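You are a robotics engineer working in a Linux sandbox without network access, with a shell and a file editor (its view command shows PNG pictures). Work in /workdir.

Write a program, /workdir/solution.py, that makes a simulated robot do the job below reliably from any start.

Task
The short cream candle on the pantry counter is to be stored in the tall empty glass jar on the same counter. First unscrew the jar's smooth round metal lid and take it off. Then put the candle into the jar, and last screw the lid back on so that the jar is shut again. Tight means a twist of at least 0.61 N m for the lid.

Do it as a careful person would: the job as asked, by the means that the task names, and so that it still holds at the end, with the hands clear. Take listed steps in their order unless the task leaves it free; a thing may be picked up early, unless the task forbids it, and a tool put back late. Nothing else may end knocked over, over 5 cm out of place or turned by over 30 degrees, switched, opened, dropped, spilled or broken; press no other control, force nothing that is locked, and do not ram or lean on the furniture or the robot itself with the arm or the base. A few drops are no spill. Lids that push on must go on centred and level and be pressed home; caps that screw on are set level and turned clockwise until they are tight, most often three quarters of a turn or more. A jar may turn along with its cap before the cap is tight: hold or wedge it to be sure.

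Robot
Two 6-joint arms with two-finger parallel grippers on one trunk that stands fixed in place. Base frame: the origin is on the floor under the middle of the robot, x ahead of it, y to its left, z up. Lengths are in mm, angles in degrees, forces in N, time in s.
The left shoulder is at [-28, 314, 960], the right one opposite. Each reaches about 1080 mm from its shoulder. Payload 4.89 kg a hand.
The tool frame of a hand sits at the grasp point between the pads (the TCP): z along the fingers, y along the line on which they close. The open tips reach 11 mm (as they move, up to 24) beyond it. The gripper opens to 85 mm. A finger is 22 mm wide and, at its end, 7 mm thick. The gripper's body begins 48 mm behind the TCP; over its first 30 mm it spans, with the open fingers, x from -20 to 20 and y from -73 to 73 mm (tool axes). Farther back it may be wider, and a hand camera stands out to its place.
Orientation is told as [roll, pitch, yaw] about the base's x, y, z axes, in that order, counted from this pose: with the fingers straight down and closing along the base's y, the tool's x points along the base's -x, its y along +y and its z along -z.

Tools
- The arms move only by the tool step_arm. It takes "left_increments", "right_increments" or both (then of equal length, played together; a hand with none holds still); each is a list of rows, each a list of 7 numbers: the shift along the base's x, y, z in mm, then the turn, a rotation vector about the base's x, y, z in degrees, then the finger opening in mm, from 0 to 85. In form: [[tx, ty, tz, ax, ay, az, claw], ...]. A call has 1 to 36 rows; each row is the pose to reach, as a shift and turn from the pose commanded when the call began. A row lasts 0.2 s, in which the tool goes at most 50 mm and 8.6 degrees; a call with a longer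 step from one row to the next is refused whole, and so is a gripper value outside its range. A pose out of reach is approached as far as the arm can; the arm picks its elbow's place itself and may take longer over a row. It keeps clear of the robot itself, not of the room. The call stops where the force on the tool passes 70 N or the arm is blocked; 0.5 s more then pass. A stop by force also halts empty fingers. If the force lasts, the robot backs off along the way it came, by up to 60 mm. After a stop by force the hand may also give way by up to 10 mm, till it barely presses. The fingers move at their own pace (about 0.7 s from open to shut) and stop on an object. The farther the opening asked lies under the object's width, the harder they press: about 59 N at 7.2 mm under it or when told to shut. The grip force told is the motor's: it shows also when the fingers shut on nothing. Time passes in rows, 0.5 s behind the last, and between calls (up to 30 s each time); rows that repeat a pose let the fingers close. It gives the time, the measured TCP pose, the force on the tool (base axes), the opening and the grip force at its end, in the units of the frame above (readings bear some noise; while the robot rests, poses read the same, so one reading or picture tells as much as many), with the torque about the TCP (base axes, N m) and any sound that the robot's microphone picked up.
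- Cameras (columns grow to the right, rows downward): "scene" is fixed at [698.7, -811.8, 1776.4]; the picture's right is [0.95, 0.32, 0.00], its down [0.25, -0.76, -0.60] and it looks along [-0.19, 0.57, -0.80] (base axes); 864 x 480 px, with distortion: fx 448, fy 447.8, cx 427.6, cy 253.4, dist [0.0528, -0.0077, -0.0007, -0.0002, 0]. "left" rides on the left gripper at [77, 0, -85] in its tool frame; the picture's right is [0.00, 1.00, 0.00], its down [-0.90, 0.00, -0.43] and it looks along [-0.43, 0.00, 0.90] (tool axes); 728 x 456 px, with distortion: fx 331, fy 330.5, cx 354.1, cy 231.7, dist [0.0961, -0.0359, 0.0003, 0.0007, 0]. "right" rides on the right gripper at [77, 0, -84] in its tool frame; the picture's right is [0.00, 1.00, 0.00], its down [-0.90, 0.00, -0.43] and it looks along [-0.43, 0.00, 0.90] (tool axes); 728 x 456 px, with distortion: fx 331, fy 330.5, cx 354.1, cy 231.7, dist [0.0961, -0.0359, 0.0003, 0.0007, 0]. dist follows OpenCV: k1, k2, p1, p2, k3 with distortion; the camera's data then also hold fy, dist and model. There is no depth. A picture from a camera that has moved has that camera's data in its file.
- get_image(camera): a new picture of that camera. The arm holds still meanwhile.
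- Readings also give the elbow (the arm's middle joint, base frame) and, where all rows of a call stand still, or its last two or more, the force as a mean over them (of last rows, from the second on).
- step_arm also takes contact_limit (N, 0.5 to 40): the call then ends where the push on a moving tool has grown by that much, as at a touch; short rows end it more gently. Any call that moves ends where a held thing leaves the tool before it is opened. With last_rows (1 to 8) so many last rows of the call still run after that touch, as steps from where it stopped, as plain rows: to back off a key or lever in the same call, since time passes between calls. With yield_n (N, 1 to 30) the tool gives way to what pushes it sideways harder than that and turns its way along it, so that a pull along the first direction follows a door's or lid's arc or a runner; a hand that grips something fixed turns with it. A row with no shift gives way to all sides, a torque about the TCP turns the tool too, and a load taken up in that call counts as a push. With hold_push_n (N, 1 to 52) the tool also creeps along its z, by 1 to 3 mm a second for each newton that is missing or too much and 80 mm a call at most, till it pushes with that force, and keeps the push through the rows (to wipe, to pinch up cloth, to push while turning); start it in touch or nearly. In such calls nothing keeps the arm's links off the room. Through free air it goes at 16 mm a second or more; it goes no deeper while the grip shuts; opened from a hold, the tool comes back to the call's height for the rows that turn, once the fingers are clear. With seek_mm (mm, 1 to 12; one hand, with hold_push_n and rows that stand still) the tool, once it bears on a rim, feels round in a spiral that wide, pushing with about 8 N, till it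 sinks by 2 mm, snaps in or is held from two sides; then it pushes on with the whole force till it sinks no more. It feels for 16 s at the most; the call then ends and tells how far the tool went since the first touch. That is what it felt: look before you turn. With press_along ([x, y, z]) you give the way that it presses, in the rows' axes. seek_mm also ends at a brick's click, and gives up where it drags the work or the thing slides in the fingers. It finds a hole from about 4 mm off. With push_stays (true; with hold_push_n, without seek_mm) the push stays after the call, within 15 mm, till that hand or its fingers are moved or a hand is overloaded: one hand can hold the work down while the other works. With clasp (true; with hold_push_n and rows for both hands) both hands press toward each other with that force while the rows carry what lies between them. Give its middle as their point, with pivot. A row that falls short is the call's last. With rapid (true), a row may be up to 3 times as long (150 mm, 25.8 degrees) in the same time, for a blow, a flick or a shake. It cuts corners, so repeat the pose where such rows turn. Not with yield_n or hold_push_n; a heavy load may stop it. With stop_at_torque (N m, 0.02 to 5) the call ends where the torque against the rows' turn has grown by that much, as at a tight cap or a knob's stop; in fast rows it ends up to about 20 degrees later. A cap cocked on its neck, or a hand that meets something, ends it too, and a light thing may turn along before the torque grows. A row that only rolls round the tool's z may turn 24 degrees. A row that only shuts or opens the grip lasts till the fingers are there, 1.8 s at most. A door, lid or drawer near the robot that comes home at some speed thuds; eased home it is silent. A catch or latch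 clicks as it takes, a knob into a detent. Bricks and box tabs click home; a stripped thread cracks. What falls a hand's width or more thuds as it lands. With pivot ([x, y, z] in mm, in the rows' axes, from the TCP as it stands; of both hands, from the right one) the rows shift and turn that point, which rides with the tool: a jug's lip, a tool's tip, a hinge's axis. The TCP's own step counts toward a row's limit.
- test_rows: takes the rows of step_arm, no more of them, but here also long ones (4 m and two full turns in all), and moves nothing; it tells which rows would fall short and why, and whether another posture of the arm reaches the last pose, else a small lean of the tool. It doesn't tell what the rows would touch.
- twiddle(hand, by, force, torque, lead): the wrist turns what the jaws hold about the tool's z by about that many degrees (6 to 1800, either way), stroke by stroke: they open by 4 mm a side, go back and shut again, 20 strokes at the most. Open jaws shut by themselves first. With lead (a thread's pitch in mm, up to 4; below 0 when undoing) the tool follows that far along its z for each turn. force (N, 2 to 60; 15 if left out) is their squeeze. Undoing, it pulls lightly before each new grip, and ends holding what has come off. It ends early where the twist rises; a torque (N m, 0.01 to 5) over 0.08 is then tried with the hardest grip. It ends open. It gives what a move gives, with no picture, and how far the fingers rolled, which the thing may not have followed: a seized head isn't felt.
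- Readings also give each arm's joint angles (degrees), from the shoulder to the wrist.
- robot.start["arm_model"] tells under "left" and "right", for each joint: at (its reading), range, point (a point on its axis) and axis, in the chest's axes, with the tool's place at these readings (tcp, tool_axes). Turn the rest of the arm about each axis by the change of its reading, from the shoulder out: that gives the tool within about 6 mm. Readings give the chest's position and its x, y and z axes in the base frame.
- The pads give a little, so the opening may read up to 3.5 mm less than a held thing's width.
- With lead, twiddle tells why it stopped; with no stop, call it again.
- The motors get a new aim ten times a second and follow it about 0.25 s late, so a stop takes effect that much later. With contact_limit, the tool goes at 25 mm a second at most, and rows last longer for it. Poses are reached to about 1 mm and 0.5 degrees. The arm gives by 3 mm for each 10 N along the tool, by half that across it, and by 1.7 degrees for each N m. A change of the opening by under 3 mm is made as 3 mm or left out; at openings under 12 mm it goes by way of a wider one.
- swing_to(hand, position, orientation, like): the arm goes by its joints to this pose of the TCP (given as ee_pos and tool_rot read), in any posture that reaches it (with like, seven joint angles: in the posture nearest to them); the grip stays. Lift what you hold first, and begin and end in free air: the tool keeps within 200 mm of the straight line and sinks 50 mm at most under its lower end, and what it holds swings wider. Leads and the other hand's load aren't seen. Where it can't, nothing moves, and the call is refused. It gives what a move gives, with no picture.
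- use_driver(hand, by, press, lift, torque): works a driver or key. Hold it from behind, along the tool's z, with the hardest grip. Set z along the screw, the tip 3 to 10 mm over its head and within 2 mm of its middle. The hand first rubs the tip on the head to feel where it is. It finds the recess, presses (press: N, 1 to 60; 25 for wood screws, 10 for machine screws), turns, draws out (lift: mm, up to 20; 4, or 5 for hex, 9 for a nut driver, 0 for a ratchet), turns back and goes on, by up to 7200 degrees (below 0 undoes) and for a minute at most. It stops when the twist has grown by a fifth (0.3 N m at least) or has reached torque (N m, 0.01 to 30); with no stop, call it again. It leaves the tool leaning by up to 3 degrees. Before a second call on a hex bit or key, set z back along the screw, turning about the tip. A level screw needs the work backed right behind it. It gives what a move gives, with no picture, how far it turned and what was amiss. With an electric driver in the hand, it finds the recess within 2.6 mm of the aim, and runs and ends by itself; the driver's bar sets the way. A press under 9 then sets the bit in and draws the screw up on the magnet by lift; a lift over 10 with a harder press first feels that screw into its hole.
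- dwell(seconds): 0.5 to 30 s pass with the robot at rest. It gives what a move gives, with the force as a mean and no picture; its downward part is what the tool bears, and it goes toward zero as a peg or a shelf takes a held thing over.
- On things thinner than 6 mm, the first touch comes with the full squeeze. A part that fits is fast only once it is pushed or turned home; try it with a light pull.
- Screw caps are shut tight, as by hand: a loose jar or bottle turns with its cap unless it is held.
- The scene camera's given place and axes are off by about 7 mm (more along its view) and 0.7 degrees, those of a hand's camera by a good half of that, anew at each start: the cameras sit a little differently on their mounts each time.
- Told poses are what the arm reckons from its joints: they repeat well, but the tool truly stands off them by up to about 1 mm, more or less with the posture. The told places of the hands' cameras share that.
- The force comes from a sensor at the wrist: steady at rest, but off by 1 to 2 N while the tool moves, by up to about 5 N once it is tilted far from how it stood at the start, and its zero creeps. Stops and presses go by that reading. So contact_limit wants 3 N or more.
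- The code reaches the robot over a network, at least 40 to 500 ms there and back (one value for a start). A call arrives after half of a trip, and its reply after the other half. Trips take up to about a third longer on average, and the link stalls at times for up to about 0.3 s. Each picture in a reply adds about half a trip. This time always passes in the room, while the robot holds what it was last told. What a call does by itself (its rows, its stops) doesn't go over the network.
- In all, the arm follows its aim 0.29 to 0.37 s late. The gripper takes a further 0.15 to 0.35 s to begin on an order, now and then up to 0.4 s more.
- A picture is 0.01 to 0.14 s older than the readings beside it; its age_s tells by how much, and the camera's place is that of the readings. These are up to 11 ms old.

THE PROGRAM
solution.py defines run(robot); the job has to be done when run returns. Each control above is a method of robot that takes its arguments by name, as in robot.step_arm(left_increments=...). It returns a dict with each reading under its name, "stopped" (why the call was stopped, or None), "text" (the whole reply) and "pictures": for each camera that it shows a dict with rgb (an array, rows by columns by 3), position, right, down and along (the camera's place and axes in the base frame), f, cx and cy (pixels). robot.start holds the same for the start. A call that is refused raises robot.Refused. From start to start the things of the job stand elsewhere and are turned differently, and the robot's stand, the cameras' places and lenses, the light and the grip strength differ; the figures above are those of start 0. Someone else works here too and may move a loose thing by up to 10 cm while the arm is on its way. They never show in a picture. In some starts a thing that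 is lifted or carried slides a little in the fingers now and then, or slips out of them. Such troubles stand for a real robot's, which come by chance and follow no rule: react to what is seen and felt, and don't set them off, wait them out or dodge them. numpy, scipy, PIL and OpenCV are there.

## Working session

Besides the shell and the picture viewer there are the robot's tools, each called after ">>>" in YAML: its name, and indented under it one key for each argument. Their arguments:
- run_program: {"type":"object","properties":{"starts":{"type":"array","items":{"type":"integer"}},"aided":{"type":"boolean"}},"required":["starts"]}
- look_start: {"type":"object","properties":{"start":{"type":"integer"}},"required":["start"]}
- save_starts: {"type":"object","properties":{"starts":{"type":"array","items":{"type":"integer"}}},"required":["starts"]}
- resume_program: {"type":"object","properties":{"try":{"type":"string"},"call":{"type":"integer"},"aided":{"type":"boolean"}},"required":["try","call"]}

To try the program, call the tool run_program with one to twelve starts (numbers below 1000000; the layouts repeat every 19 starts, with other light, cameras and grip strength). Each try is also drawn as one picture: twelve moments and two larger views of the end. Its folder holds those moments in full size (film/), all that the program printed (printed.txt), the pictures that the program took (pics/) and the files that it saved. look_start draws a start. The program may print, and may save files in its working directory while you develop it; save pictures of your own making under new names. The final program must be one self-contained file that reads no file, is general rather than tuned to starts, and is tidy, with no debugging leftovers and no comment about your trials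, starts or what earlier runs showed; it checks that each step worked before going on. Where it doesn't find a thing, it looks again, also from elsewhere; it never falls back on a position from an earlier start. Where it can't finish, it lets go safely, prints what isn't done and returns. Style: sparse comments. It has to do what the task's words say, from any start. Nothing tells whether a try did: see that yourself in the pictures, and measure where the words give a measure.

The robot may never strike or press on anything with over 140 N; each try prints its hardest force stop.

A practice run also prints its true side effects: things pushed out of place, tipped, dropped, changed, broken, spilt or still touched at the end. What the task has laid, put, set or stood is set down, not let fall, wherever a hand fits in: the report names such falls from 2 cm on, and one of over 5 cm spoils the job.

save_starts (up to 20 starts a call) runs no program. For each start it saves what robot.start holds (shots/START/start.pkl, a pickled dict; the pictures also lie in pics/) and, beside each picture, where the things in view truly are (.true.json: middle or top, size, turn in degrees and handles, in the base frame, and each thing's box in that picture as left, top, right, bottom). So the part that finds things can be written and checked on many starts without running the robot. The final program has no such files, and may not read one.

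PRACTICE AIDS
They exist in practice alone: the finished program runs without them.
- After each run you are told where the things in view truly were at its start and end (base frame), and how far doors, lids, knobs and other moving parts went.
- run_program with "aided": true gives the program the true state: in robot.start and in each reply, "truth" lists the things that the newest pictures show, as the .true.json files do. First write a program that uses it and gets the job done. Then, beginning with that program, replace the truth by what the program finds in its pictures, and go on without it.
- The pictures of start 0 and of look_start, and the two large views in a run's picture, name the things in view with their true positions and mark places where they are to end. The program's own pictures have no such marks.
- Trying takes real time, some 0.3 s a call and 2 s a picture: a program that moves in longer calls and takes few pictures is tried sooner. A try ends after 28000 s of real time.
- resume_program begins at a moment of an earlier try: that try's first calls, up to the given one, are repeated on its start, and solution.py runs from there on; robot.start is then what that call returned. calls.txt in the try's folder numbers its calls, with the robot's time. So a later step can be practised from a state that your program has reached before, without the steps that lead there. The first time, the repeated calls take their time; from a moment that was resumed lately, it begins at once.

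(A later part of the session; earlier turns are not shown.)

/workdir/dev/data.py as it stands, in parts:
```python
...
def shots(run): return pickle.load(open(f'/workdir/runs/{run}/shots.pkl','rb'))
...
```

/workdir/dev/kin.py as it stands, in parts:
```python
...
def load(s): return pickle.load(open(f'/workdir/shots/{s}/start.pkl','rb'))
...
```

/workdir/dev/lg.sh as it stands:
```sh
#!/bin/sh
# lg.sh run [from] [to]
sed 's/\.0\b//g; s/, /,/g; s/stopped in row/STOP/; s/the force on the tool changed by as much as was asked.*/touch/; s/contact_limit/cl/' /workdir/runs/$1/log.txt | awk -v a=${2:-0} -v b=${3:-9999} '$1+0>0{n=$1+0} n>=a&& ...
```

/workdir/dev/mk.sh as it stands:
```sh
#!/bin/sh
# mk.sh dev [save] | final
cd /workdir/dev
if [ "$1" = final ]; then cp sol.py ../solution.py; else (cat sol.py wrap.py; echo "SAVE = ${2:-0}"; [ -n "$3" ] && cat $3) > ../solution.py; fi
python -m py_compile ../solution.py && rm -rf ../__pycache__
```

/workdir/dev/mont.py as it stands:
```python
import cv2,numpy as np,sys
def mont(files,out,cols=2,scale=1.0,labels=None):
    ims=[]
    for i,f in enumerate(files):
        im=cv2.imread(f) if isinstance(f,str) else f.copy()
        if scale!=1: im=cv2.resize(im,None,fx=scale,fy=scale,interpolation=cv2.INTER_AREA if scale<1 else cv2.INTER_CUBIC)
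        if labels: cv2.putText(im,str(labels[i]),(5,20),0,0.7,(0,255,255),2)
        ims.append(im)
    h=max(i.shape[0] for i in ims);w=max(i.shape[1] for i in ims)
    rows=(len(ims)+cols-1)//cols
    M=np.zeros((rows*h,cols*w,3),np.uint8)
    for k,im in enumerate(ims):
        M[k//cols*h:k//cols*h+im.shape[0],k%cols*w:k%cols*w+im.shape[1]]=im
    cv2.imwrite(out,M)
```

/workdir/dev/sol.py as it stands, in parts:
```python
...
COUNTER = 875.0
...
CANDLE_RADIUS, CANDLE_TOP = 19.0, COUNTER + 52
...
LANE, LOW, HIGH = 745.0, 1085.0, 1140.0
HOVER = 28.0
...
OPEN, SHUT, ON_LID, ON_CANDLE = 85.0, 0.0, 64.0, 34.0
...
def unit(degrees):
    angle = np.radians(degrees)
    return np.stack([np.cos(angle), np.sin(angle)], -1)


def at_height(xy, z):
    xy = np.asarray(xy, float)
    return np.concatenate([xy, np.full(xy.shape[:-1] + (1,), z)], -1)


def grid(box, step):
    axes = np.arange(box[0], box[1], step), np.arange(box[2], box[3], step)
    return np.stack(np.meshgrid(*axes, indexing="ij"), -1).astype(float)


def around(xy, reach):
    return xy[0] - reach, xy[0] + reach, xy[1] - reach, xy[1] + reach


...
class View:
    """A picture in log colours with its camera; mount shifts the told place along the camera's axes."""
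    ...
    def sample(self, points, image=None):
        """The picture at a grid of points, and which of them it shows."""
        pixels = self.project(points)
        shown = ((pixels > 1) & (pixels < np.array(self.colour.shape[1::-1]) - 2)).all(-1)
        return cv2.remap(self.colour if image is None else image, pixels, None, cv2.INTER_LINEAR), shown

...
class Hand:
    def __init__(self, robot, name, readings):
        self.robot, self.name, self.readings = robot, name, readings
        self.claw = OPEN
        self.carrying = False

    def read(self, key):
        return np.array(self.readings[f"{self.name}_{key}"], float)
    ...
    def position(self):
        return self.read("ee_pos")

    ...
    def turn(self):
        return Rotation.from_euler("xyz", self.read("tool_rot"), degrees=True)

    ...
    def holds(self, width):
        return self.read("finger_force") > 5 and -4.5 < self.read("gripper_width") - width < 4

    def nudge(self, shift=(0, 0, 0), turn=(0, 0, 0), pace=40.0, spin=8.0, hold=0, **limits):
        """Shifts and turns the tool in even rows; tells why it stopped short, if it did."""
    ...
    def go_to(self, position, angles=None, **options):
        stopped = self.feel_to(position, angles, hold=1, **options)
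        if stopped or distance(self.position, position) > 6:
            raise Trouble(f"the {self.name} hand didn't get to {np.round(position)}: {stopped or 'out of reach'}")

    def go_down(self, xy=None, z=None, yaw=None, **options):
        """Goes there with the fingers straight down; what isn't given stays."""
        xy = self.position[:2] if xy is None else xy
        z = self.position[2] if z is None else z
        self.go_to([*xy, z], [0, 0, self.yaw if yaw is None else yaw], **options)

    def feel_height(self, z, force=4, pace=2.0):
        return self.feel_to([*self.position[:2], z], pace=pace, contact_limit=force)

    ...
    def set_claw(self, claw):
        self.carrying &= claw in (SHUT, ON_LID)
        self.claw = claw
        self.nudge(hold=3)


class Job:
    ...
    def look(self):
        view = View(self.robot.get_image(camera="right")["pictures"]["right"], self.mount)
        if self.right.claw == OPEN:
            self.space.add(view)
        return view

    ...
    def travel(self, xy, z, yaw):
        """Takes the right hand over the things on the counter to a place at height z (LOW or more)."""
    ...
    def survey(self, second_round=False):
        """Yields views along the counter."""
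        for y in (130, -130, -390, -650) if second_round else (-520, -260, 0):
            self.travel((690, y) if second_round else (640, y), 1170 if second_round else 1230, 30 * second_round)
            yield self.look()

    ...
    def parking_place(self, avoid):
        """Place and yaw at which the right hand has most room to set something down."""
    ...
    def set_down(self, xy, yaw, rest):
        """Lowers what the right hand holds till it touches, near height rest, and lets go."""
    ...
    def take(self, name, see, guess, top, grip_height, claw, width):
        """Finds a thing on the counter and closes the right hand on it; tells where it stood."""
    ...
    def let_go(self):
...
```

View /tmp/m.png

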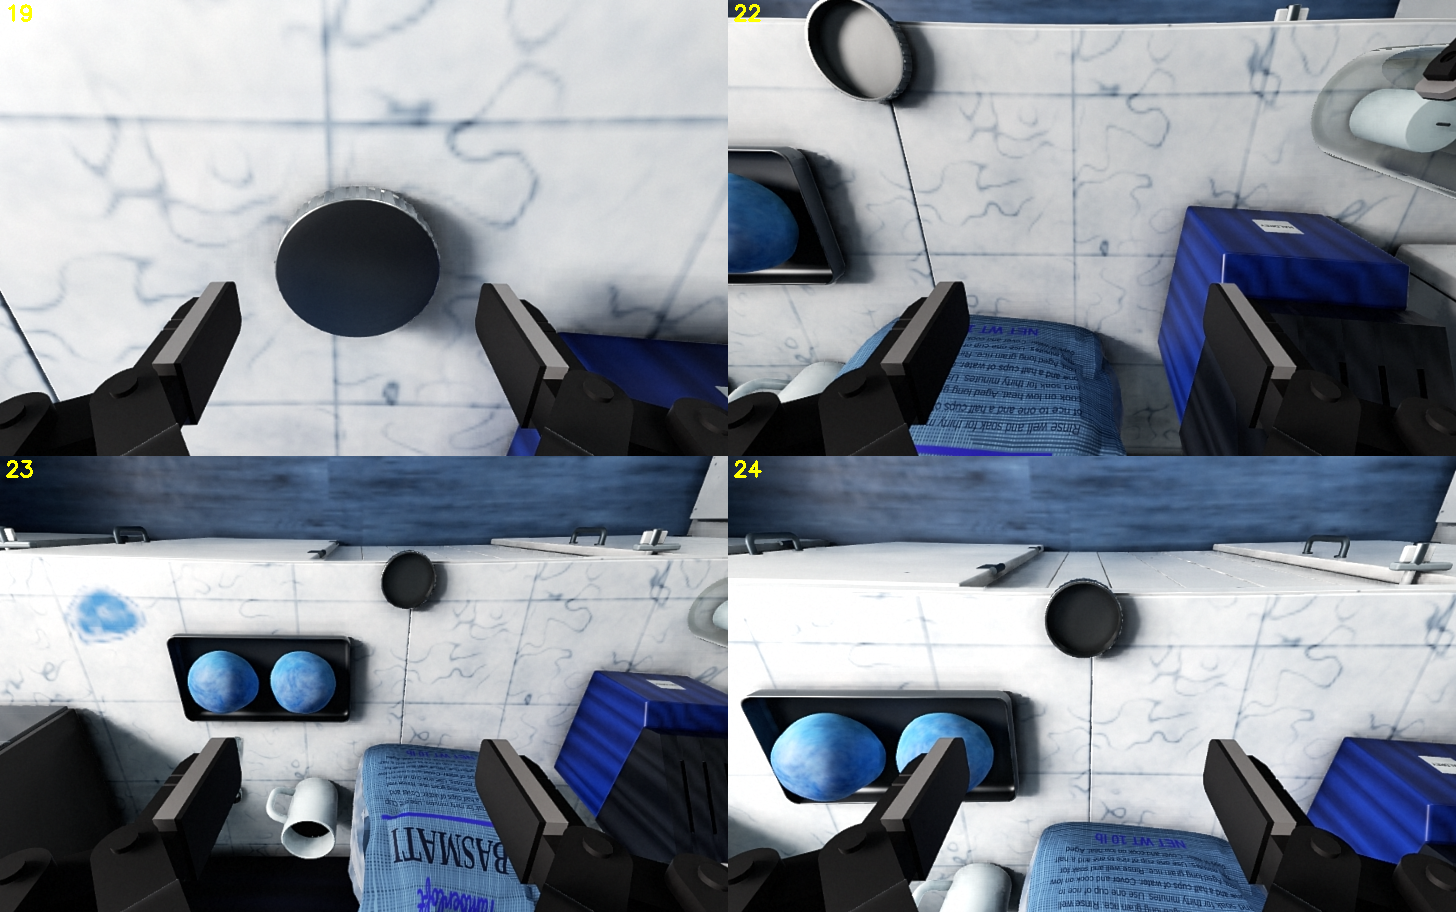

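```bash
cd /workdir/dev && sed -i 's/else f.copy()/else f[...,::-1].copy()/' mont.py && python - <<'E'
import pickle,numpy as np
st=pickle.load(open('../shots/0/start.pkl','rb'))
m=st['arm_model']['right']
print(m.keys() if isinstance(m,dict) else type(m))
for k,v in m.items(): print(k, str(v)[:900])
s=pickle.load(open('../runs/019_start54/shots.pkl','rb'))
print(s[24]['truth']['lid'], s[24]['truth']['candle'])
E
cat x2.py | head -40; cat kin.py | head -40
```

```text
dict_keys(['at', 'range', 'point', 'axis', 'slides', 'tcp', 'tool_axes'])
at [-19.29, -20.24, 0.0, 85.86, 65.63, 90.01, -19.29]
range [[-170.0, 170.0], [-95.0, 112.0], [0.0, 0.0], [2.0, 164.0], [-66.0, 273.0], [-170.0, 170.0], [-175.0, 175.0]]
point [[60.0, -420.0, 0.0], [105.6, -289.8, 0.0], [105.6, -289.8, 0.0], [-76.5, -364.8, 398.8], [260.5, -482.8, 560.6], [302.5, -362.9, 560.6], [396.9, -396.0, 460.6]]
axis [[0.0, 0.0, 1.0], [0.3304, 0.9438, 0.0], [0.0, 0.0, 0.0], [0.3304, 0.9438, 0.0], [-0.3304, -0.9438, 0.0], [-0.9438, 0.3304, -0.0002], [0.0002, -0.0002, -1.0]]
slides [False, False, False, False, False, False, False]
tcp [396.9, -396.0, 318.6]
tool_axes [[-1.0, 0.0002, -0.0002], [0.0002, 1.0, -0.0002], [0.0002, -0.0002, -1.0]]
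{'name': 'lid', 'centre': [624.0, -459.0, 882.0], 'size': [67.0, 67.0, 14.0], 'yaw': 174.0, 'tilt': 180, 'foot_top_z': [875.0, 889.0]} {'name': 'candle', 'centre': [669.0, -63.0, 905.0], 'size': [38.0, 38.0, 52.0], 'yaw': 129.0, 'tilt': 0, 'foot_top_z': [879.0, 931.0]}

def _run(robot):
    job = Job(robot); job.left.claw = 0; job.mount = np.array([-.8, -2.5, -8.5]); job.jar = np.array([673., -76]); job.left_yaw = -35
    job.space.note_support(job.jar, 41)
    for v in job.survey(): pass
    lid = job.check_neck()
    job.lift_off_askew_lid(lid)
    job.shut_jar()
    job.let_go()
import numpy as np,pickle,json
from scipy.spatial.transform import Rotation as Rot
from scipy.optimize import least_squares
def load(s): return pickle.load(open(f'/workdir/shots/{s}/start.pkl','rb'))
def truth(s):
    T={}
    for c in ('scene','left','right'):
        for t in json.load(open(f'/workdir/shots/{s}/pics/000_{c}.true.json'))['things']: T[t['name']]=t
    return T
def fk(m,q):
    R=np.eye(3);t=np.zeros(3);pts=[]
    for i in range(7):
        p=np.array(m['point'][i]);a=np.array(m['axis'][i])
        pts.append(R@p+t+[0,0,960])
        if np.linalg.norm(a)<.5: continue
        r=Rot.from_rotvec(a/np.linalg.norm(a)*np.radians(q[i]-m['at'][i])).as_matrix()
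        t=t+R@(p-r@p);R=R@r
    return R@np.array(m['tcp'])+t+[0,0,960],R@np.array(m['tool_axes']).T,np.array(pts)
def ik(m,p,R,q0):
    idx=[0,1,3,4,5,6]
    def f(x):
        q=np.zeros(7);q[idx]=x
        P,Q,_=fk(m,q)
        return np.r_[P-p,Rot.from_matrix(Q@R.T).as_rotvec()*300]
    r=least_squares(f,np.array(q0,float)[idx])
    q=np.zeros(7);q[idx]=r.x
    return q,np.abs(r.fun).max()
def side(yaw,pitch=0):
    z=np.array([np.cos(np.radians(yaw))*np.cos(np.radians(pitch)),np.sin(np.radians(yaw))*np.cos(np.radians(pitch)),-np.sin(np.radians(pitch))])
    y=np.array([np.sin(np.radians(yaw)),-np.cos(np.radians(yaw)),0])
    return np.c_[np.cross(y,z),y,z]
import cv2
def Kof(c): return np.array([[c['f'],0,c['cx']],[0,c['fy'],c['cy']],[0,0,1.]])
def Rof(c): return np.array([c['right'],c['down'],c['along']],float)
def ray(c,uv):
    n=cv2.undistortPoints(np.array(uv,float).reshape(-1,1,2),Kof(c),np.array(c['dist'],float)).reshape(-1,2)
    return np.c_[n,np.ones(len(n))]@Rof(c)
def onz(c,uv,z):
    d=ray(c,uv);p=np.array(c['position'])
    return p+d*((z-p[2])/d[:,2])[:,None]
```

```bash
cd /workdir/dev && python - <<'E'
s=open('sol.py').read()
s=s.replace('''        self.claw = OPEN
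        self.carrying = False

    def read''','''        self.claw, self.lean = OPEN, 0.0
        self.carrying = False

    def read''')
s=s.replace('''    def go_down(self, xy=None, z=None, yaw=None, **options):
        """Goes there with the fingers straight down; what isn't given stays."""
        xy = self.position[:2] if xy is None else xy
        z = self.position[2] if z is None else z
        self.go_to([*xy, z], [0, 0, self.yaw if yaw is None else yaw], **options)
''','''    def go_down(self, xy=None, z=None, yaw=None, lean=None, **options):
        """Goes there with the fingers down, leaning away from the camera by lean; what isn't given stays."""
        xy = self.position[:2] if xy is None else xy
        z = self.position[2] if z is None else z
        yaw = self.yaw if yaw is None else yaw
        if abs(yaw - self.yaw) > 175:
            self.go_to(self.position, [0, 0, (yaw + self.yaw) / 2])
        self.lean = self.lean if lean is None else lean
        self.go_to([*xy, z], [0, self.lean, yaw], **options)
''')
open('sol.py','w').write(s)
E
cat > x4.py <<'E'

TURN_YAW = 45.0
def turn_over(self, xy, back, grip_z, lean, rest, width):
    hand = self.right
    xy = xy - back * unit(TURN_YAW)
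    hand.go_down(xy, COUNTER + 110, TURN_YAW, -45, pace=15)
    hand.feel_height(grip_z, force=5, pace=3)
    hand.set_claw(SHUT)
    hand.carrying = hand.holds(width)
    self.look()
    hand.go_down(z=COUNTER + 100, pace=15)
    hand.go_down(yaw=TURN_YAW - 180, lean=lean)
    hand.feel_height(rest, pace=3)
    self.look()
    hand.set_claw(OPEN)
    self.look()
    hand.nudge(hand.turn.apply([0, 0, 60]), pace=10)
    hand.go_down(z=hand.position[2] + 90, pace=20)
    hand.go_down(yaw=0, lean=0)

def photos(job, xy, top):
    hand = job.right
    for yaw in (0, 70):
        job.travel(xy + [20, 30], LOW, yaw); job.look()
    job.travel(xy, LOW, 0)
    for yaw, d in ((0, (0, 0)), (45, (3, 2)), (-45, (-2, 5))):
        hand.go_down(xy + d, top + HOVER + 10, yaw, pace=20); job.look()

def _run(robot):
    job = Job(robot)
    for f in (job.take_stations, job.find_jar, job.hold_jar, job.open_jar): f()
    hand = job.right
    T = lambda n: np.array(robot.T[n]['centre'][:2])
    turn_over(job, job.lid, 8, COUNTER + 22.5, 78, COUNTER + 20, 67)
    job.travel(job.lid, LOW, 0); job.look()
    job.lid = T('lid'); print('lid', robot.T['lid'])
    photos(job, job.lid, 889)
    job.candle = job.take("candle", job.see_candle, job.candle, CANDLE_TOP, CANDLE_TOP + 4, SHUT, 38)
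    xy, yaw = job.parking_place([job.lid, job.lid + 70 * unit(TURN_YAW)])
    job.set_down(xy, yaw, CANDLE_TOP + 4)
    turn_over(job, xy, 9, COUNTER + 40, 45, COUNTER + 20, 38)
    job.travel(xy, LOW, 0); job.look()
    print('candle', robot.T['candle'])
    photos(job, T('candle'), 913)
    for v in job.survey(): pass
E
./mk.sh dev 1 x4.py
```

```text
(no output)
```

>>> run_program:
  starts: [50]
  aided: true

```text
start 50: the program crashed; ended at 234 s after 118 calls; force stops 0; side effects: spare jar is still touched; picture: runs/020_start50/film.png
truly, at the start (base frame, mm): empty jar middle [699.0, 24.0, 962.0], turned 82.0 degrees; candle middle [638.0, -357.0, 901.0], turned -145.0 degrees; lid middle [699.0, 24.0, 1045.0], turned 82.0 degrees
truly, at the end (base frame, mm): empty jar middle [699.0, 24.0, 962.0], turned 83.0 degrees; candle middle [699.0, -435.0, 901.0], turned 161.0 degrees; microwave timer dial middle [769.0, 44.0, 1012.0], turned to 0.0 degrees (shut 0.0, open 180.0); microwave start button middle [776.0, 26.0, 949.0], slid to -0.0 (shut 0.0, open 3.0); microwave stop button middle [776.0, 63.0, 949.0], slid to -0.0 (shut 0.0, open 3.0); lid middle [747.0, -341.0, 882.0], turned 96.0 degrees; bread roll middle [760.0, -595.0, 902.0]; slotted wooden block middle [837.0, -140.0, 975.0], turned -94.0 degrees; roll pan middle [760.0, -650.0, 885.0], turned -90.0 degrees; microwave door middle [788.0, 255.0, 987.0], turned to 0.0 degrees (shut 0.0, open 95.0); rice sack middle [962.0, -395.0, 1034.0], turned -96.0 degrees; microwave middle [937.0, 213.0, 989.0], turned -90.0 degrees; baking cupboard latch middle [595.0, -68.0, 733.0], turned to -0.0 degrees (shut 0.0, open 90.0); mug middle [971.0, -606.0, 921.0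], turned -120.0 degrees; dutch oven middle [935.0, 226.0, 1161.0], turned -90.0 degrees; dutch oven lid middle [935.0, 226.0, 1247.0], turned -90.0 degrees
truly, parts that move: microwave door turns from 0 (shut) to 95 (open) degrees: 0 at the start, 0 to 0 on the way, 0 at the end; microwave timer dial turns from 0 (shut) to 180 (open) degrees: 0 at the start, 0 to 0 on the way, 0 at the end; microwave stop button slides from 0 (shut) to 3 (open) mm: -0 at the start, -0 to -0 on the way, -0 at the end; microwave start button slides from 0 (shut) to 3 (open) mm: -0 at the start, -0 to -0 on the way, -0 at the end; baking cupboard latch turns from 0 (shut) to 90 (open) degrees: -0 at the start, -0 to -0 on the way, -0 at the end; toaster browning dial turns from 0 (shut) to 250 (open) degrees: 100 at the start, 100 to 100 on the way, 100 at the end
lid {'name': 'lid', 'centre': [747.0, -341.0, 882.0], 'size': [67.0, 67.0, 14.0], 'yaw': 96.0, 'tilt': 180, 'foot_top_z': [875.0, 889.0]}
Traceback (most recent call last):
  File "solution.py", line 839, in run
    _run(spy)
    ~~~~^^^^^
  File "solution.py", line 883, in _run
    turn_over(job, xy, 9, COUNTER + 40, 45, COUNTER + 20, 38)
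    ~~~~~~~~~^^^^^^^^^^^^^^^^^^^^^^^^^^^^^^^^^^^^^^^^^^^^^^^^
  File "solution.py", line 853, in turn_over
    hand.go_down(z=COUNTER + 100, pace=15)
    ~~~~~~~~~~~~^^^^^^^^^^^^^^^^^^^^^^^^^^
  File "solution.py", line 312, in go_down
    self.go_to([*xy, z], [0, self.lean, yaw], **options)
    ~~~~~~~~~~^^^^^^^^^^^^^^^^^^^^^^^^^^^^^^^^^^^^^^^^^^
  File "solution.py", line 300, in go_to
    stopped = self.feel_to(position, angles, hold=1, **options)
  File "solution.py", line 297, in feel_to
    return self.nudge(np.subtract(position, self.position), turn, **options)
           ~~~~~~~~~~^^^^^^^^^^^^^^^^^^^^^^^^^^^^^^^^^^^^^^^^^^^^^^^^^^^^^^^
  File "solution.py", line 288, in nudge
    raise Slipped()
<run_path>.Slipped
```

```bash
cd /workdir/dev && ./lg.sh 020_start50 52 68 170 | grep -v "^ "; echo; ./lg.sh 020_start50 106 120 190 | grep -v "^ "; python - <<'E'
import pickle
from mont import mont
s=pickle.load(open('../runs/020_start50/shots.pkl','rb'))
I=[i for i,x in enumerate(s) if 'turn_over' in x['tag']]
print(I)
mont([s[i]['pic']['rgb'] for i in I],'/tmp/m.png',2,0.8,I)
E
```

```text
52 R park_lid>set_down {'cl': 4} t104 [760,-326.3,904.9] [0,0.5,0] F [0.6,-0.1,0.4] Mz -0.01 w 66.1 21.5  
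53 R park_lid>set_down {'cl': 4} t107 [760.2,-326.3,893.8] [0,0.5,0] F [0.5,0.1,0.7] Mz 0 w 66.1 21.4 STOP 11 (right hand): touch
54 R park_lid>set_down  t109 [760.2,-326.3,893.8] [0,0.5,0] F [0.5,0.3,0.3] Mz 0.01 w 85.1 0.1  
55 R park_lid>set_down  t110 [760,-326.4,933.7] [0.4,0.1,0] F [0.3,0.3,-0.9] Mz -0.01 w 85.1 0  
56 R turn_over  t113 [754.1,-333,985.4] [-0.2,-45.2,44.6] F [-1.4,-1.9,1.1] Mz 0 w 85.1 0  
57 R turn_over {'cl': 5} t120 [754.4,-332.7,897.3] [-0.1,-45.2,45] F [-1.2,-2.1,1.9] Mz 0.04 w 85.1 0  
58 R turn_over  t122 [754.4,-332.8,897.4] [-0.2,-45.2,45] F [-1.3,-2.1,1.9] Mz 0.05 w 66.9 54.4  
59 PIC 13 turn_over j[699,24,962]/83/0 l[760,-326,882]/-26/0 c[638,-357,901]/-145/0
60 R turn_over  t124 [754.2,-332.9,974.8] [-0.2,-45.2,45] F [-1.1,-1.9,1] Mz 0.01 w 66.9 54.5  
61 R turn_over  t128 [753.7,-332.6,974.7] [0.1,0.2,-44.9] F [0.2,0,-0.1] Mz -0.01 w 66.9 54  
62 R turn_over  t132 [754.8,-332.4,975] [-1.8,78.1,-136.9] F [-1.7,-3.2,3.2] Mz 0.08 w 66.9 54.4  
63 R turn_over {'cl': 4} t136 [754.4,-331.5,924.6] [-1.7,78,-136.9] F [-1.9,-2.7,3.3] Mz 0.03 w 66.9 54.6 STOP 20 (right hand): touch
64 PIC 14 turn_over j[699,24,962]/83/0 l[767,-320,923]/124/123 c[638,-357,901]/-145/0
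65 R turn_over  t139 [754.7,-332.6,924] [-1.6,78.1,-136.7] F [-2.2,-3.1,2.9] Mz 0.02 w 85.1 0  
66 PIC 15 turn_over j[699,24,962]/83/0 l[747,-341,882]/96/180 c[638,-357,901]/-145/0
67 R turn_over  t141 [713,-373.9,936] [-1.4,78.1,-136.5] F [-1.3,-2.7,2.6] Mz 0.07 w 85.1 0.1  
68 R turn_over  t143 [712.9,-373.8,1025.9] [0.2,78.1,-136.1] F [-2,-3,2.4] Mz 0.05 w 85.1 0  

106 R set_down  t204 [638.6,-357.8,1139.8] [0.2,-0.2,-0.3] F [0.4,0.1,-1.4] Mz -0.03 w 37.5 53  
107 R set_down  t206 [700.3,-436.4,1140.1] [-0.1,0,-44.7] F [-0.1,0.1,-1.3] Mz -0.02 w 37.5 53.7  
108 R set_down  t208 [699.9,-437,1085.2] [-0.1,0,-45.1] F [0.1,0.2,-0.2] Mz 0.01 w 37.5 53.7  
109 R set_down  t210 [700.3,-437.2,1000.8] [0,0,-45.1] F [-0.1,0.4,-0.6] Mz 0.01 w 37.5 53.7  
110 R set_down {'cl': 4} t213 [700.1,-437,942.8] [0,0,-45.1] F [-0.2,0.2,-0.4] Mz 0.01 w 37.5 53.4  
111 R set_down {'cl': 4} t216 [700.3,-437.1,931.4] [0,0,-45.1] F [0.5,-0.1,0.4] Mz 0 w 37.5 53.4 STOP 11 (right hand): touch
112 R set_down  t219 [700.2,-437.1,931.4] [0,0,-45.1] F [0,0.1,0] Mz 0.01 w 85.1 0.1  
113 R set_down  t220 [700.1,-437,971.5] [0,0,-45.1] F [0.1,-0.5,-0.6] Mz -0.04 w 85.1 0.1  
114 R turn_over  t224 [693.8,-443,985] [0.5,-45.2,44.8] F [-1,-2.1,1.2] Mz 0.04 w 85.1 0.1  
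115 R turn_over {'cl': 5} t230 [693.5,-442.7,914.8] [0.5,-45.1,44.7] F [-0.9,-1.4,2.2] Mz 0.03 w 85.1 0  
116 R turn_over  t232 [693.3,-442.7,914.8] [0.5,-45.1,44.7] F [-0.9,-1.8,1.7] Mz 0.05 w 37.5 53.6  
117 PIC 25 turn_over j[699,24,962]/83/0 l[747,-341,882]/96/180 c[699,-436,901]/164/0
118 R turn_over  t234 [693,-442.6,974.9] [-0.2,-45.1,44.8] F [-0.9,-2.2,1.1] Mz 0.04 w 7.3 1.5 STOP 6 (right hand): the held thing left the tool; the commanded pose is now the measured one 
[13, 14, 15, 25]
```

View /tmp/m.png

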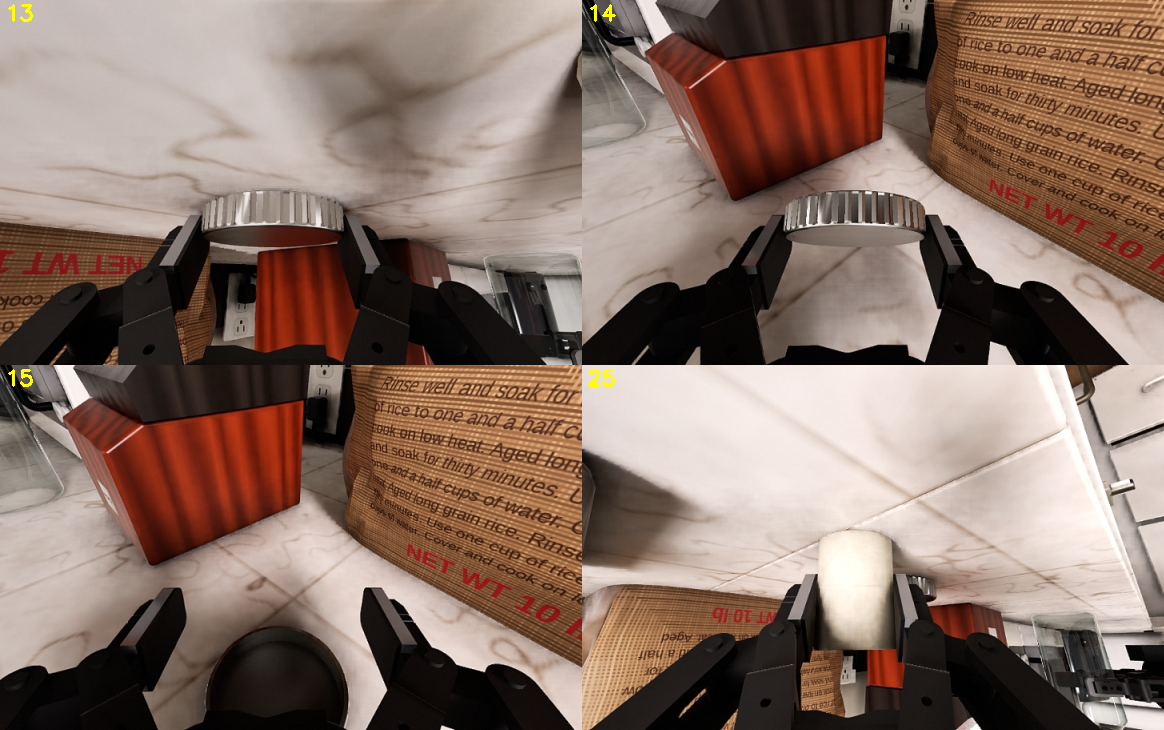

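```bash
cd /workdir/dev && python - <<'E'
s=open('x4.py').read()
s=s.replace("COUNTER + 22.5, 78, COUNTER + 20, 67","COUNTER + 22.5, 75, COUNTER + 47, 67").replace("xy, 9, COUNTER + 40, 45, COUNTER + 20, 38","xy, 5, COUNTER + 32, 45, COUNTER + 20, 38")
s=s.replace("    self.look()\n","")
s+='''    job.let_go()
'''
open('x4.py','w').write(s)
E
./mk.sh dev 1 x4.py
```

```text
(no output)
```

>>> run_program:
  starts: [50,48,51,53,56,58,60,62]
  aided: true

```text
start 50: the program ran to its end; ended at 322 s after 163 calls; force stops 0; side effects: none; picture: runs/021_start50/film.png
truly, at the start (base frame, mm): empty jar middle [699.0, 24.0, 962.0], turned 82.0 degrees; candle middle [638.0, -357.0, 901.0], turned -145.0 degrees; lid middle [699.0, 24.0, 1045.0], turned 82.0 degrees
truly, at the end (base frame, mm): 
truly, parts that move: microwave door turns from 0 (shut) to 95 (open) degrees: 0 at the start, 0 to 0 on the way, 0 at the end; microwave timer dial turns from 0 (shut) to 180 (open) degrees: 0 at the start, 0 to 0 on the way, 0 at the end; microwave stop button slides from 0 (shut) to 3 (open) mm: -0 at the start, -0 to -0 on the way, -0 at the end; microwave start button slides from 0 (shut) to 3 (open) mm: -0 at the start, -0 to -0 on the way, -0 at the end; baking cupboard latch turns from 0 (shut) to 90 (open) degrees: -0 at the start, -0 to -0 on the way, -0 at the end; toaster browning dial turns from 0 (shut) to 250 (open) degrees: 100 at the start, 100 to 100 on the way, 100 at the end
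lid {'name': 'lid', 'centre': [764.0, -321.0, 920.0], 'size': [67.0, 67.0, 14.0], 'yaw': 125.0, 'tilt': 120, 'foot_top_z': [880.0, 960.0]}
candle {'name': 'candle', 'centre': [638.0, -357.0, 901.0], 'size': [38.0, 38.0, 52.0], 'yaw': -145.0, 'tilt': 0, 'foot_top_z': [875.0, 927.0]}

start 48: the program ran to its end; ended at 301 s after 152 calls; force stops 0; side effects: none; picture: runs/021_start48/film.png
truly, at the start (base frame, mm): empty jar middle [668.0, -147.0, 962.0], turned -173.0 degrees; candle middle [703.0, -255.0, 901.0], turned 14.0 degrees; lid middle [668.0, -147.0, 1045.0], turned -173.0 degrees; microwave timer dial middle [769.0, 94.0, 1012.0], turned to 0.0 degrees (shut 0.0, open 180.0)
truly, at the end (base frame, mm): empty jar middle [668.0, -147.0, 962.0], turned -171.0 degrees; candle middle [694.0, -266.0, 894.0], turned 135.0 degrees; baking cupboard latch middle [595.0, -18.0, 733.0], turned to -0.0 degrees (shut 0.0, open 90.0); microwave start button middle [777.0, 76.0, 949.0], slid to -0.0 (shut 0.0, open 3.0); microwave timer dial middle [769.0, 94.0, 1012.0], turned to 0.0 degrees (shut 0.0, open 180.0); microwave stop button middle [777.0, 113.0, 949.0], slid to -0.0 (shut 0.0, open 3.0); slotted wooden block middle [837.0, -90.0, 975.0], turned -94.0 degrees; lid middle [716.0, -388.0, 882.0], turned 50.0 degrees; bread roll middle [760.0, -545.0, 902.0]; roll pan middle [760.0, -600.0, 885.0], turned -90.0 degrees; bread roll middle [760.0, -655.0, 902.0]; microwave door middle [788.0, 305.0, 987.0], turned to 0.0 degrees (shut 0.0, open 95.0)
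truly, parts that move: microwave timer dial turns from 0 (shut) to 180 (open) degrees: 0 at the start, 0 to 0 on the way, 0 at the end; microwave door turns from 0 (shut) to 95 (open) degrees: 0 at the start, 0 to 0 on the way, 0 at the end; microwave stop button slides from 0 (shut) to 3 (open) mm: -0 at the start, -0 to -0 on the way, -0 at the end; microwave start button slides from 0 (shut) to 3 (open) mm: -0 at the start, -0 to -0 on the way, -0 at the end; baking cupboard latch turns from 0 (shut) to 90 (open) degrees: -0 at the start, -0 to -0 on the way, -0 at the end
lid {'name': 'lid', 'centre': [716.0, -388.0, 882.0], 'size': [67.0, 67.0, 14.0], 'yaw': 50.0, 'tilt': 180, 'foot_top_z': [875.0, 889.0]}
candle {'name': 'candle', 'centre': [694.0, -266.0, 894.0], 'size': [38.0, 38.0, 52.0], 'yaw': 135.0, 'tilt': 90, 'foot_top_z': [873.0, 915.0]}

start 51: the program ran to its end; ended at 303 s after 154 calls; force stops 0; side effects: none; picture: runs/021_start51/film.png
truly, at the start (base frame, mm): empty jar middle [658.0, 93.0, 962.0], turned -62.0 degrees; candle middle [727.0, -245.0, 901.0], turned -81.0 degrees; lid middle [658.0, 93.0, 1045.0], turned -62.0 degrees
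truly, at the end (base frame, mm): empty jar middle [659.0, 93.0, 962.0], turned -61.0 degrees; candle middle [691.0, -216.0, 894.0], turned 135.0 degrees; microwave stop button middle [776.0, 113.0, 949.0], slid to -0.0 (shut 0.0, open 3.0); microwave timer dial middle [769.0, 94.0, 1012.0], turned to 0.0 degrees (shut 0.0, open 180.0); microwave door middle [788.0, 305.0, 987.0], turned to 0.0 degrees (shut 0.0, open 95.0); microwave start button middle [776.0, 76.0, 949.0], slid to -0.0 (shut 0.0, open 3.0); baking cupboard latch middle [595.0, -18.0, 733.0], turned to -0.0 degrees (shut 0.0, open 90.0); lid middle [690.0, -370.0, 882.0], turned -163.0 degrees; bread roll middle [760.0, -545.0, 902.0]; roll pan middle [760.0, -600.0, 885.0], turned -90.0 degrees; bread roll middle [760.0, -655.0, 902.0]; toaster browning dial middle [747.0, 564.0, 913.0], turned to 100.0 degrees (shut 0.0, open 250.0)
truly, parts that move: microwave door turns from 0 (shut) to 95 (open) degrees: 0 at the start, 0 to 0 on the way, 0 at the end; microwave timer dial turns from 0 (shut) to 180 (open) degrees: 0 at the start, 0 to 0 on the way, 0 at the end; microwave stop button slides from 0 (shut) to 3 (open) mm: -0 at the start, -0 to -0 on the way, -0 at the end; microwave start button slides from 0 (shut) to 3 (open) mm: -0 at the start, -0 to -0 on the way, -0 at the end; baking cupboard latch turns from 0 (shut) to 90 (open) degrees: -0 at the start, -0 to -0 on the way, -0 at the end; toaster browning dial turns from 0 (shut) to 250 (open) degrees: 100 at the start, 100 to 100 on the way, 100 at the end
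lid {'name': 'lid', 'centre': [690.0, -370.0, 882.0], 'size': [67.0, 67.0, 14.0], 'yaw': -163.0, 'tilt': 180, 'foot_top_z': [875.0, 889.0]}
candle {'name': 'candle', 'centre': [691.0, -216.0, 894.0], 'size': [38.0, 38.0, 52.0], 'yaw': 135.0, 'tilt': 90, 'foot_top_z': [867.0, 921.0]}

start 53: the program ran to its end; ended at 350 s after 160 calls; force stops 0; side effects: none; picture: runs/021_start53/film.png
truly, at the start (base frame, mm): empty jar middle [682.0, -240.0, 962.0], turned 152.0 degrees; candle middle [650.0, -487.0, 901.0], turned -40.0 degrees; lid middle [682.0, -240.0, 1045.0], turned 152.0 degrees
truly, at the end (base frame, mm): empty jar middle [683.0, -240.0, 962.0], turned 154.0 degrees; candle middle [678.0, -420.0, 894.0], turned 135.0 degrees; baking cupboard latch middle [595.0, -18.0, 733.0], turned to -0.0 degrees (shut 0.0, open 90.0); microwave start button middle [777.0, 76.0, 949.0], slid to -0.0 (shut 0.0, open 3.0); microwave timer dial middle [769.0, 94.0, 1012.0], turned to 0.0 degrees (shut 0.0, open 180.0); slotted wooden block middle [837.0, -90.0, 975.0], turned -94.0 degrees; microwave stop button middle [777.0, 113.0, 949.0], slid to -0.0 (shut 0.0, open 3.0); lid middle [747.0, -371.0, 882.0], turned 33.0 degrees; bread roll middle [760.0, -545.0, 902.0]; roll pan middle [760.0, -600.0, 885.0], turned -90.0 degrees; bread roll middle [760.0, -655.0, 902.0]
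truly, parts that move: microwave door turns from 0 (shut) to 95 (open) degrees: 0 at the start, 0 to 0 on the way, 0 at the end; microwave timer dial turns from 0 (shut) to 180 (open) degrees: 0 at the start, 0 to 0 on the way, 0 at the end; microwave stop button slides from 0 (shut) to 3 (open) mm: -0 at the start, -0 to -0 on the way, -0 at the end; microwave start button slides from 0 (shut) to 3 (open) mm: -0 at the start, -0 to -0 on the way, -0 at the end; baking cupboard latch turns from 0 (shut) to 90 (open) degrees: -0 at the start, -0 to -0 on the way, -0 at the end
lid {'name': 'lid', 'centre': [747.0, -371.0, 882.0], 'size': [67.0, 67.0, 14.0], 'yaw': 33.0, 'tilt': 180, 'foot_top_z': [875.0, 889.0]}
candle {'name': 'candle', 'centre': [678.0, -420.0, 894.0], 'size': [38.0, 38.0, 52.0], 'yaw': 135.0, 'tilt': 90, 'foot_top_z': [868.0, 920.0]}

start 56: the program ran to its end; ended at 363 s after 161 calls; force stops 0; side effects: none; picture: runs/021_start56/film.png
truly, at the start (base frame, mm): empty jar middle [646.0, 19.0, 962.0], turned -120.0 degrees; candle middle [751.0, -392.0, 901.0], turned 175.0 degrees; lid middle [646.0, 19.0, 1045.0], turned -120.0 degrees
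truly, at the end (base frame, mm): 
truly, parts that move: microwave door turns from 0 (shut) to 95 (open) degrees: 0 at the start, 0 to 0 on the way, 0 at the end; microwave timer dial turns from 0 (shut) to 180 (open) degrees: 0 at the start, 0 to 0 on the way, 0 at the end; microwave stop button slides from 0 (shut) to 3 (open) mm: -0 at the start, -0 to -0 on the way, -0 at the end; microwave start button slides from 0 (shut) to 3 (open) mm: -0 at the start, -0 to -0 on the way, -0 at the end; baking cupboard latch turns from 0 (shut) to 90 (open) degrees: -0 at the start, -0 to -0 on the way, -0 at the end
lid {'name': 'lid', 'centre': [700.0, -224.0, 923.0], 'size': [67.0, 67.0, 14.0], 'yaw': -44.0, 'tilt': 120, 'foot_top_z': [891.0, 955.0]}
candle {'name': 'candle', 'centre': [751.0, -392.0, 901.0], 'size': [38.0, 38.0, 52.0], 'yaw': 175.0, 'tilt': 0, 'foot_top_z': [875.0, 927.0]}

start 58: the program ran to its end; ended at 334 s after 164 calls; force stops 0; side effects: none; picture: runs/021_start58/film.png
truly, at the start (base frame, mm): empty jar middle [700.0, -172.0, 962.0], turned 168.0 degrees; candle middle [843.0, -287.0, 901.0], turned 154.0 degrees
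truly, at the end (base frame, mm): empty jar middle [700.0, -172.0, 962.0], turned 169.0 degrees; candle middle [849.0, -391.0, 894.0], turned -45.0 degrees; baking cupboard latch middle [645.0, -18.0, 733.0], turned to -0.0 degrees (shut 0.0, open 90.0); microwave start button middle [827.0, 76.0, 949.0], slid to -0.0 (shut 0.0, open 3.0); microwave timer dial middle [819.0, 94.0, 1012.0], turned to 0.0 degrees (shut 0.0, open 180.0); microwave stop button middle [827.0, 113.0, 949.0], slid to -0.0 (shut 0.0, open 3.0); lid middle [721.0, -383.0, 882.0], turned 15.0 degrees; slotted wooden block middle [887.0, -90.0, 975.0], turned -94.0 degrees; bread roll middle [810.0, -545.0, 902.0]
truly, parts that move: microwave timer dial turns from 0 (shut) to 180 (open) degrees: 0 at the start, 0 to 0 on the way, 0 at the end; microwave stop button slides from 0 (shut) to 3 (open) mm: -0 at the start, -0 to -0 on the way, -0 at the end; microwave door turns from 0 (shut) to 95 (open) degrees: 0 at the start, 0 to 0 on the way, 0 at the end; microwave start button slides from 0 (shut) to 3 (open) mm: -0 at the start, -0 to -0 on the way, -0 at the end; baking cupboard latch turns from 0 (shut) to 90 (open) degrees: -0 at the start, -0 to -0 on the way, -0 at the end
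lid {'name': 'lid', 'centre': [721.0, -383.0, 882.0], 'size': [67.0, 67.0, 14.0], 'yaw': 15.0, 'tilt': 180, 'foot_top_z': [875.0, 889.0]}
candle {'name': 'candle', 'centre': [849.0, -391.0, 894.0], 'size': [38.0, 38.0, 52.0], 'yaw': -45.0, 'tilt': 90, 'foot_top_z': [868.0, 920.0]}

start 60: the program ran to its end; ended at 330 s after 170 calls; force stops 0; side effects: none; picture: runs/021_start60/film.png
truly, at the start (base frame, mm): empty jar middle [695.0, -237.0, 962.0], turned -21.0 degrees; candle middle [629.0, -412.0, 901.0], turned -107.0 degrees
truly, at the end (base frame, mm): empty jar middle [695.0, -237.0, 962.0], turned -21.0 degrees; candle middle [671.0, -409.0, 894.0], turned 135.0 degrees; baking cupboard latch middle [595.0, -18.0, 733.0], turned to -0.0 degrees (shut 0.0, open 90.0); microwave start button middle [776.0, 76.0, 949.0], slid to -0.0 (shut 0.0, open 3.0); microwave timer dial middle [769.0, 94.0, 1012.0], turned to 0.0 degrees (shut 0.0, open 180.0); slotted wooden block middle [837.0, -90.0, 975.0], turned -94.0 degrees; microwave stop button middle [776.0, 113.0, 949.0], slid to -0.0 (shut 0.0, open 3.0); lid middle [751.0, -362.0, 882.0], turned -140.0 degrees; bread roll middle [760.0, -545.0, 902.0]; roll pan middle [760.0, -600.0, 885.0], turned -90.0 degrees; bread roll middle [760.0, -655.0, 902.0]
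truly, parts that move: microwave door turns from 0 (shut) to 95 (open) degrees: 0 at the start, 0 to 0 on the way, 0 at the end; microwave timer dial turns from 0 (shut) to 180 (open) degrees: 0 at the start, 0 to 0 on the way, 0 at the end; microwave stop button slides from 0 (shut) to 3 (open) mm: -0 at the start, -0 to -0 on the way, -0 at the end; microwave start button slides from 0 (shut) to 3 (open) mm: -0 at the start, -0 to -0 on the way, -0 at the end; baking cupboard latch turns from 0 (shut) to 90 (open) degrees: -0 at the start, -0 to -0 on the way, -0 at the end
lid {'name': 'lid', 'centre': [751.0, -362.0, 882.0], 'size': [67.0, 67.0, 14.0], 'yaw': -140.0, 'tilt': 180, 'foot_top_z': [875.0, 889.0]}
candle {'name': 'candle', 'centre': [671.0, -409.0, 894.0], 'size': [38.0, 38.0, 52.0], 'yaw': 135.0, 'tilt': 90, 'foot_top_z': [867.0, 921.0]}

start 62: the program ran to its end; ended at 316 s after 170 calls; force stops 0; side effects: none; picture: runs/021_start62/film.png
truly, at the start (base frame, mm): empty jar middle [673.0, -76.0, 962.0], turned 98.0 degrees; candle middle [654.0, -388.0, 901.0], turned 98.0 degrees; lid middle [673.0, -76.0, 1045.0], turned 98.0 degrees
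truly, at the end (base frame, mm): 
truly, parts that move: microwave door turns from 0 (shut) to 95 (open) degrees: 0 at the start, 0 to 0 on the way, 0 at the end; microwave timer dial turns from 0 (shut) to 180 (open) degrees: 0 at the start, 0 to 0 on the way, 0 at the end; microwave stop button slides from 0 (shut) to 3 (open) mm: -0 at the start, -0 to -0 on the way, -0 at the end; microwave start button slides from 0 (shut) to 3 (open) mm: -0 at the start, -0 to -0 on the way, -0 at the end; baking cupboard latch turns from 0 (shut) to 90 (open) degrees: -0 at the start, -0 to -0 on the way, -0 at the end
lid {'name': 'lid', 'centre': [748.0, -240.0, 924.0], 'size': [67.0, 67.0, 14.0], 'yaw': 57.0, 'tilt': 121, 'foot_top_z': [888.0, 959.0]}
candle {'name': 'candle', 'centre': [654.0, -388.0, 901.0], 'size': [38.0, 38.0, 52.0], 'yaw': 98.0, 'tilt': 0, 'foot_top_z': [875.0, 927.0]}
```

```bash
cd /workdir/dev && ./lg.sh 021_start50 58 72 200 | grep -v "^ "; python - <<'E'
import pickle
from mont import mont
ims=[];L=[]
for r in (50,56,62):
    s=pickle.load(open(f'../runs/021_start{r}/shots.pkl','rb'))
    for i in (12,13,14): ims.append(s[i]['pic']['rgb']);L.append(f'{r}:{i}')
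mont(ims,'/tmp/m.png',3,0.5,L)
E
```

```text
58 R turn_over  t123 [752.9,-332.6,897.1] [0.3,-45.6,44.4] F [-0.3,-2.2,1.9] Mz 0.1 w 66.9 54.7  
59 R turn_over  t125 [752.9,-332.6,974.7] [0.2,-44.7,44.4] F [-0.3,-1.6,1.1] Mz 0.06 w 66.9 54  
60 R turn_over  t129 [753.1,-332,974.6] [-0.3,-0.1,-45.1] F [0.3,-0.2,-0.5] Mz -0.02 w 66.9 53.9  
61 R turn_over  t132 [752.8,-333.1,975.3] [1.1,75.1,-134.2] F [-2.1,-2.9,2.8] Mz 0.03 w 66.9 54.3  
62 R turn_over {'cl': 4} t137 [753,-333.2,921.4] [-0.6,75,-135.9] F [-2.1,-3.2,3.3] Mz 0.04 w 66.9 54.1  
63 R turn_over  t139 [753,-333.2,921.4] [-0.7,75,-135.9] F [-2,-3.1,3.4] Mz 0.03 w 85.1 0.1  
64 R turn_over  t141 [711.4,-373.4,936.7] [-0.5,75,-135.8] F [-1.8,-2.5,2.4] Mz 0.01 w 85.1 0.1  
65 R turn_over  t143 [711.6,-373.4,1027.4] [1.2,75,-134.6] F [-1.7,-2.9,2.4] Mz 0.06 w 85.1 0.1  
66 R turn_over  t148 [712,-373.9,1027.2] [-0.1,-0.1,0] F [0.3,0,-1] Mz -0.01 w 85.1 0.1  
67 R   t149 [711.8,-373.9,1084.8] [-0.1,-0.1,-0.1] F [0.4,0.4,-0.5] Mz -0.02 w 85.1 0  
68 R   t151 [711.8,-373.9,1139.9] [0.2,0.2,-0.1] F [0,-0.1,-1.1] Mz -0.02 w 85.1 0.2  
69 R   t152 [745,-326.2,1140.1] [-0.1,-0.1,0] F [0.1,0.3,-0.5] Mz -0.02 w 85.1 0.1  
70 R   t154 [745.1,-326.4,1084.7] [-0.1,0.1,-0.1] F [0.5,-0.3,0.3] Mz 0.02 w 85.1 0  
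71 R   t155 [759.2,-325.8,1085.4] [-0.1,0,-0.1] F [0.1,0.1,-0.6] Mz -0.03 w 85.1 0.1  
72 PIC 13  j[699,24,962]/83/0 l[764,-321,920]/125/120 c[638,-357,901]/-145/0
```

View /tmp/m.png

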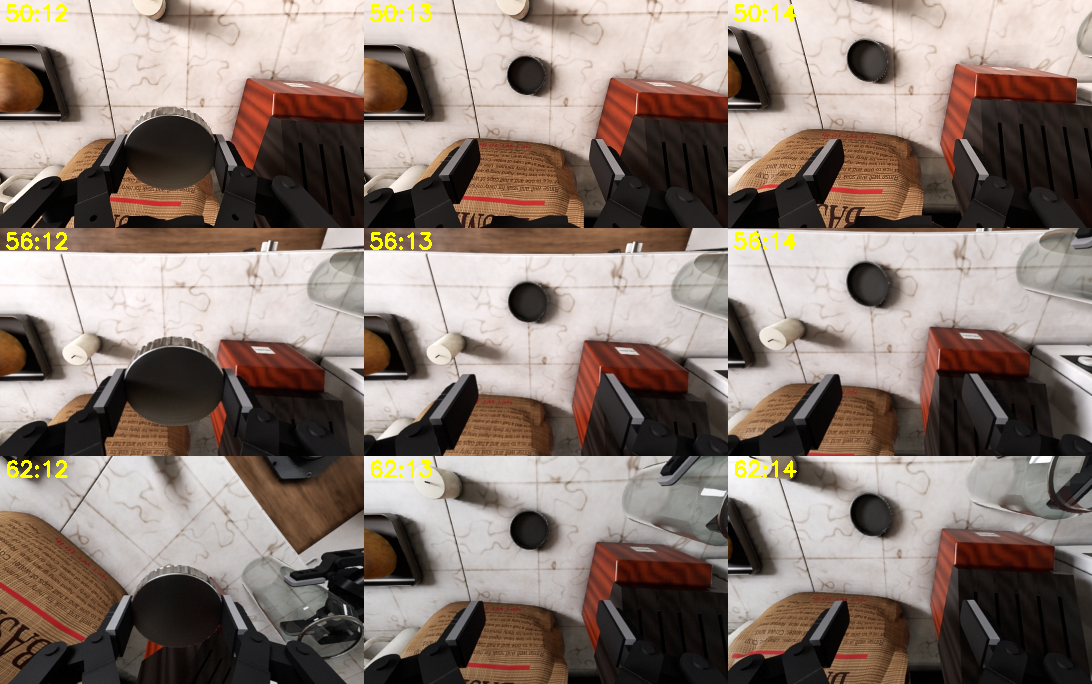

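```bash
cd /workdir/dev && python - <<'E'
import pickle,numpy as np,cv2
from mont import mont
from sol import *
ims=[];L=[]
for r in (48,51,53,58,60):
    s=pickle.load(open(f'../runs/021_start{r}/shots.pkl','rb'))
    I=[i for i,x in enumerate(s) if x['truth']['candle']['tilt']==90]
    for i in I[1:9]:
        v=View(s[i]['pic'],np.zeros(3)); c=s[i]['truth']['candle']['centre']
        im,_=v.sample(at_height(grid(around(c,55),0.75),894),s[i]['pic']['rgb'])
        ims.append(im);L.append(f'{r}:{i}')
mont(ims,'/tmp/m.png',8,1,L)
E
```

```text
(no output)
```

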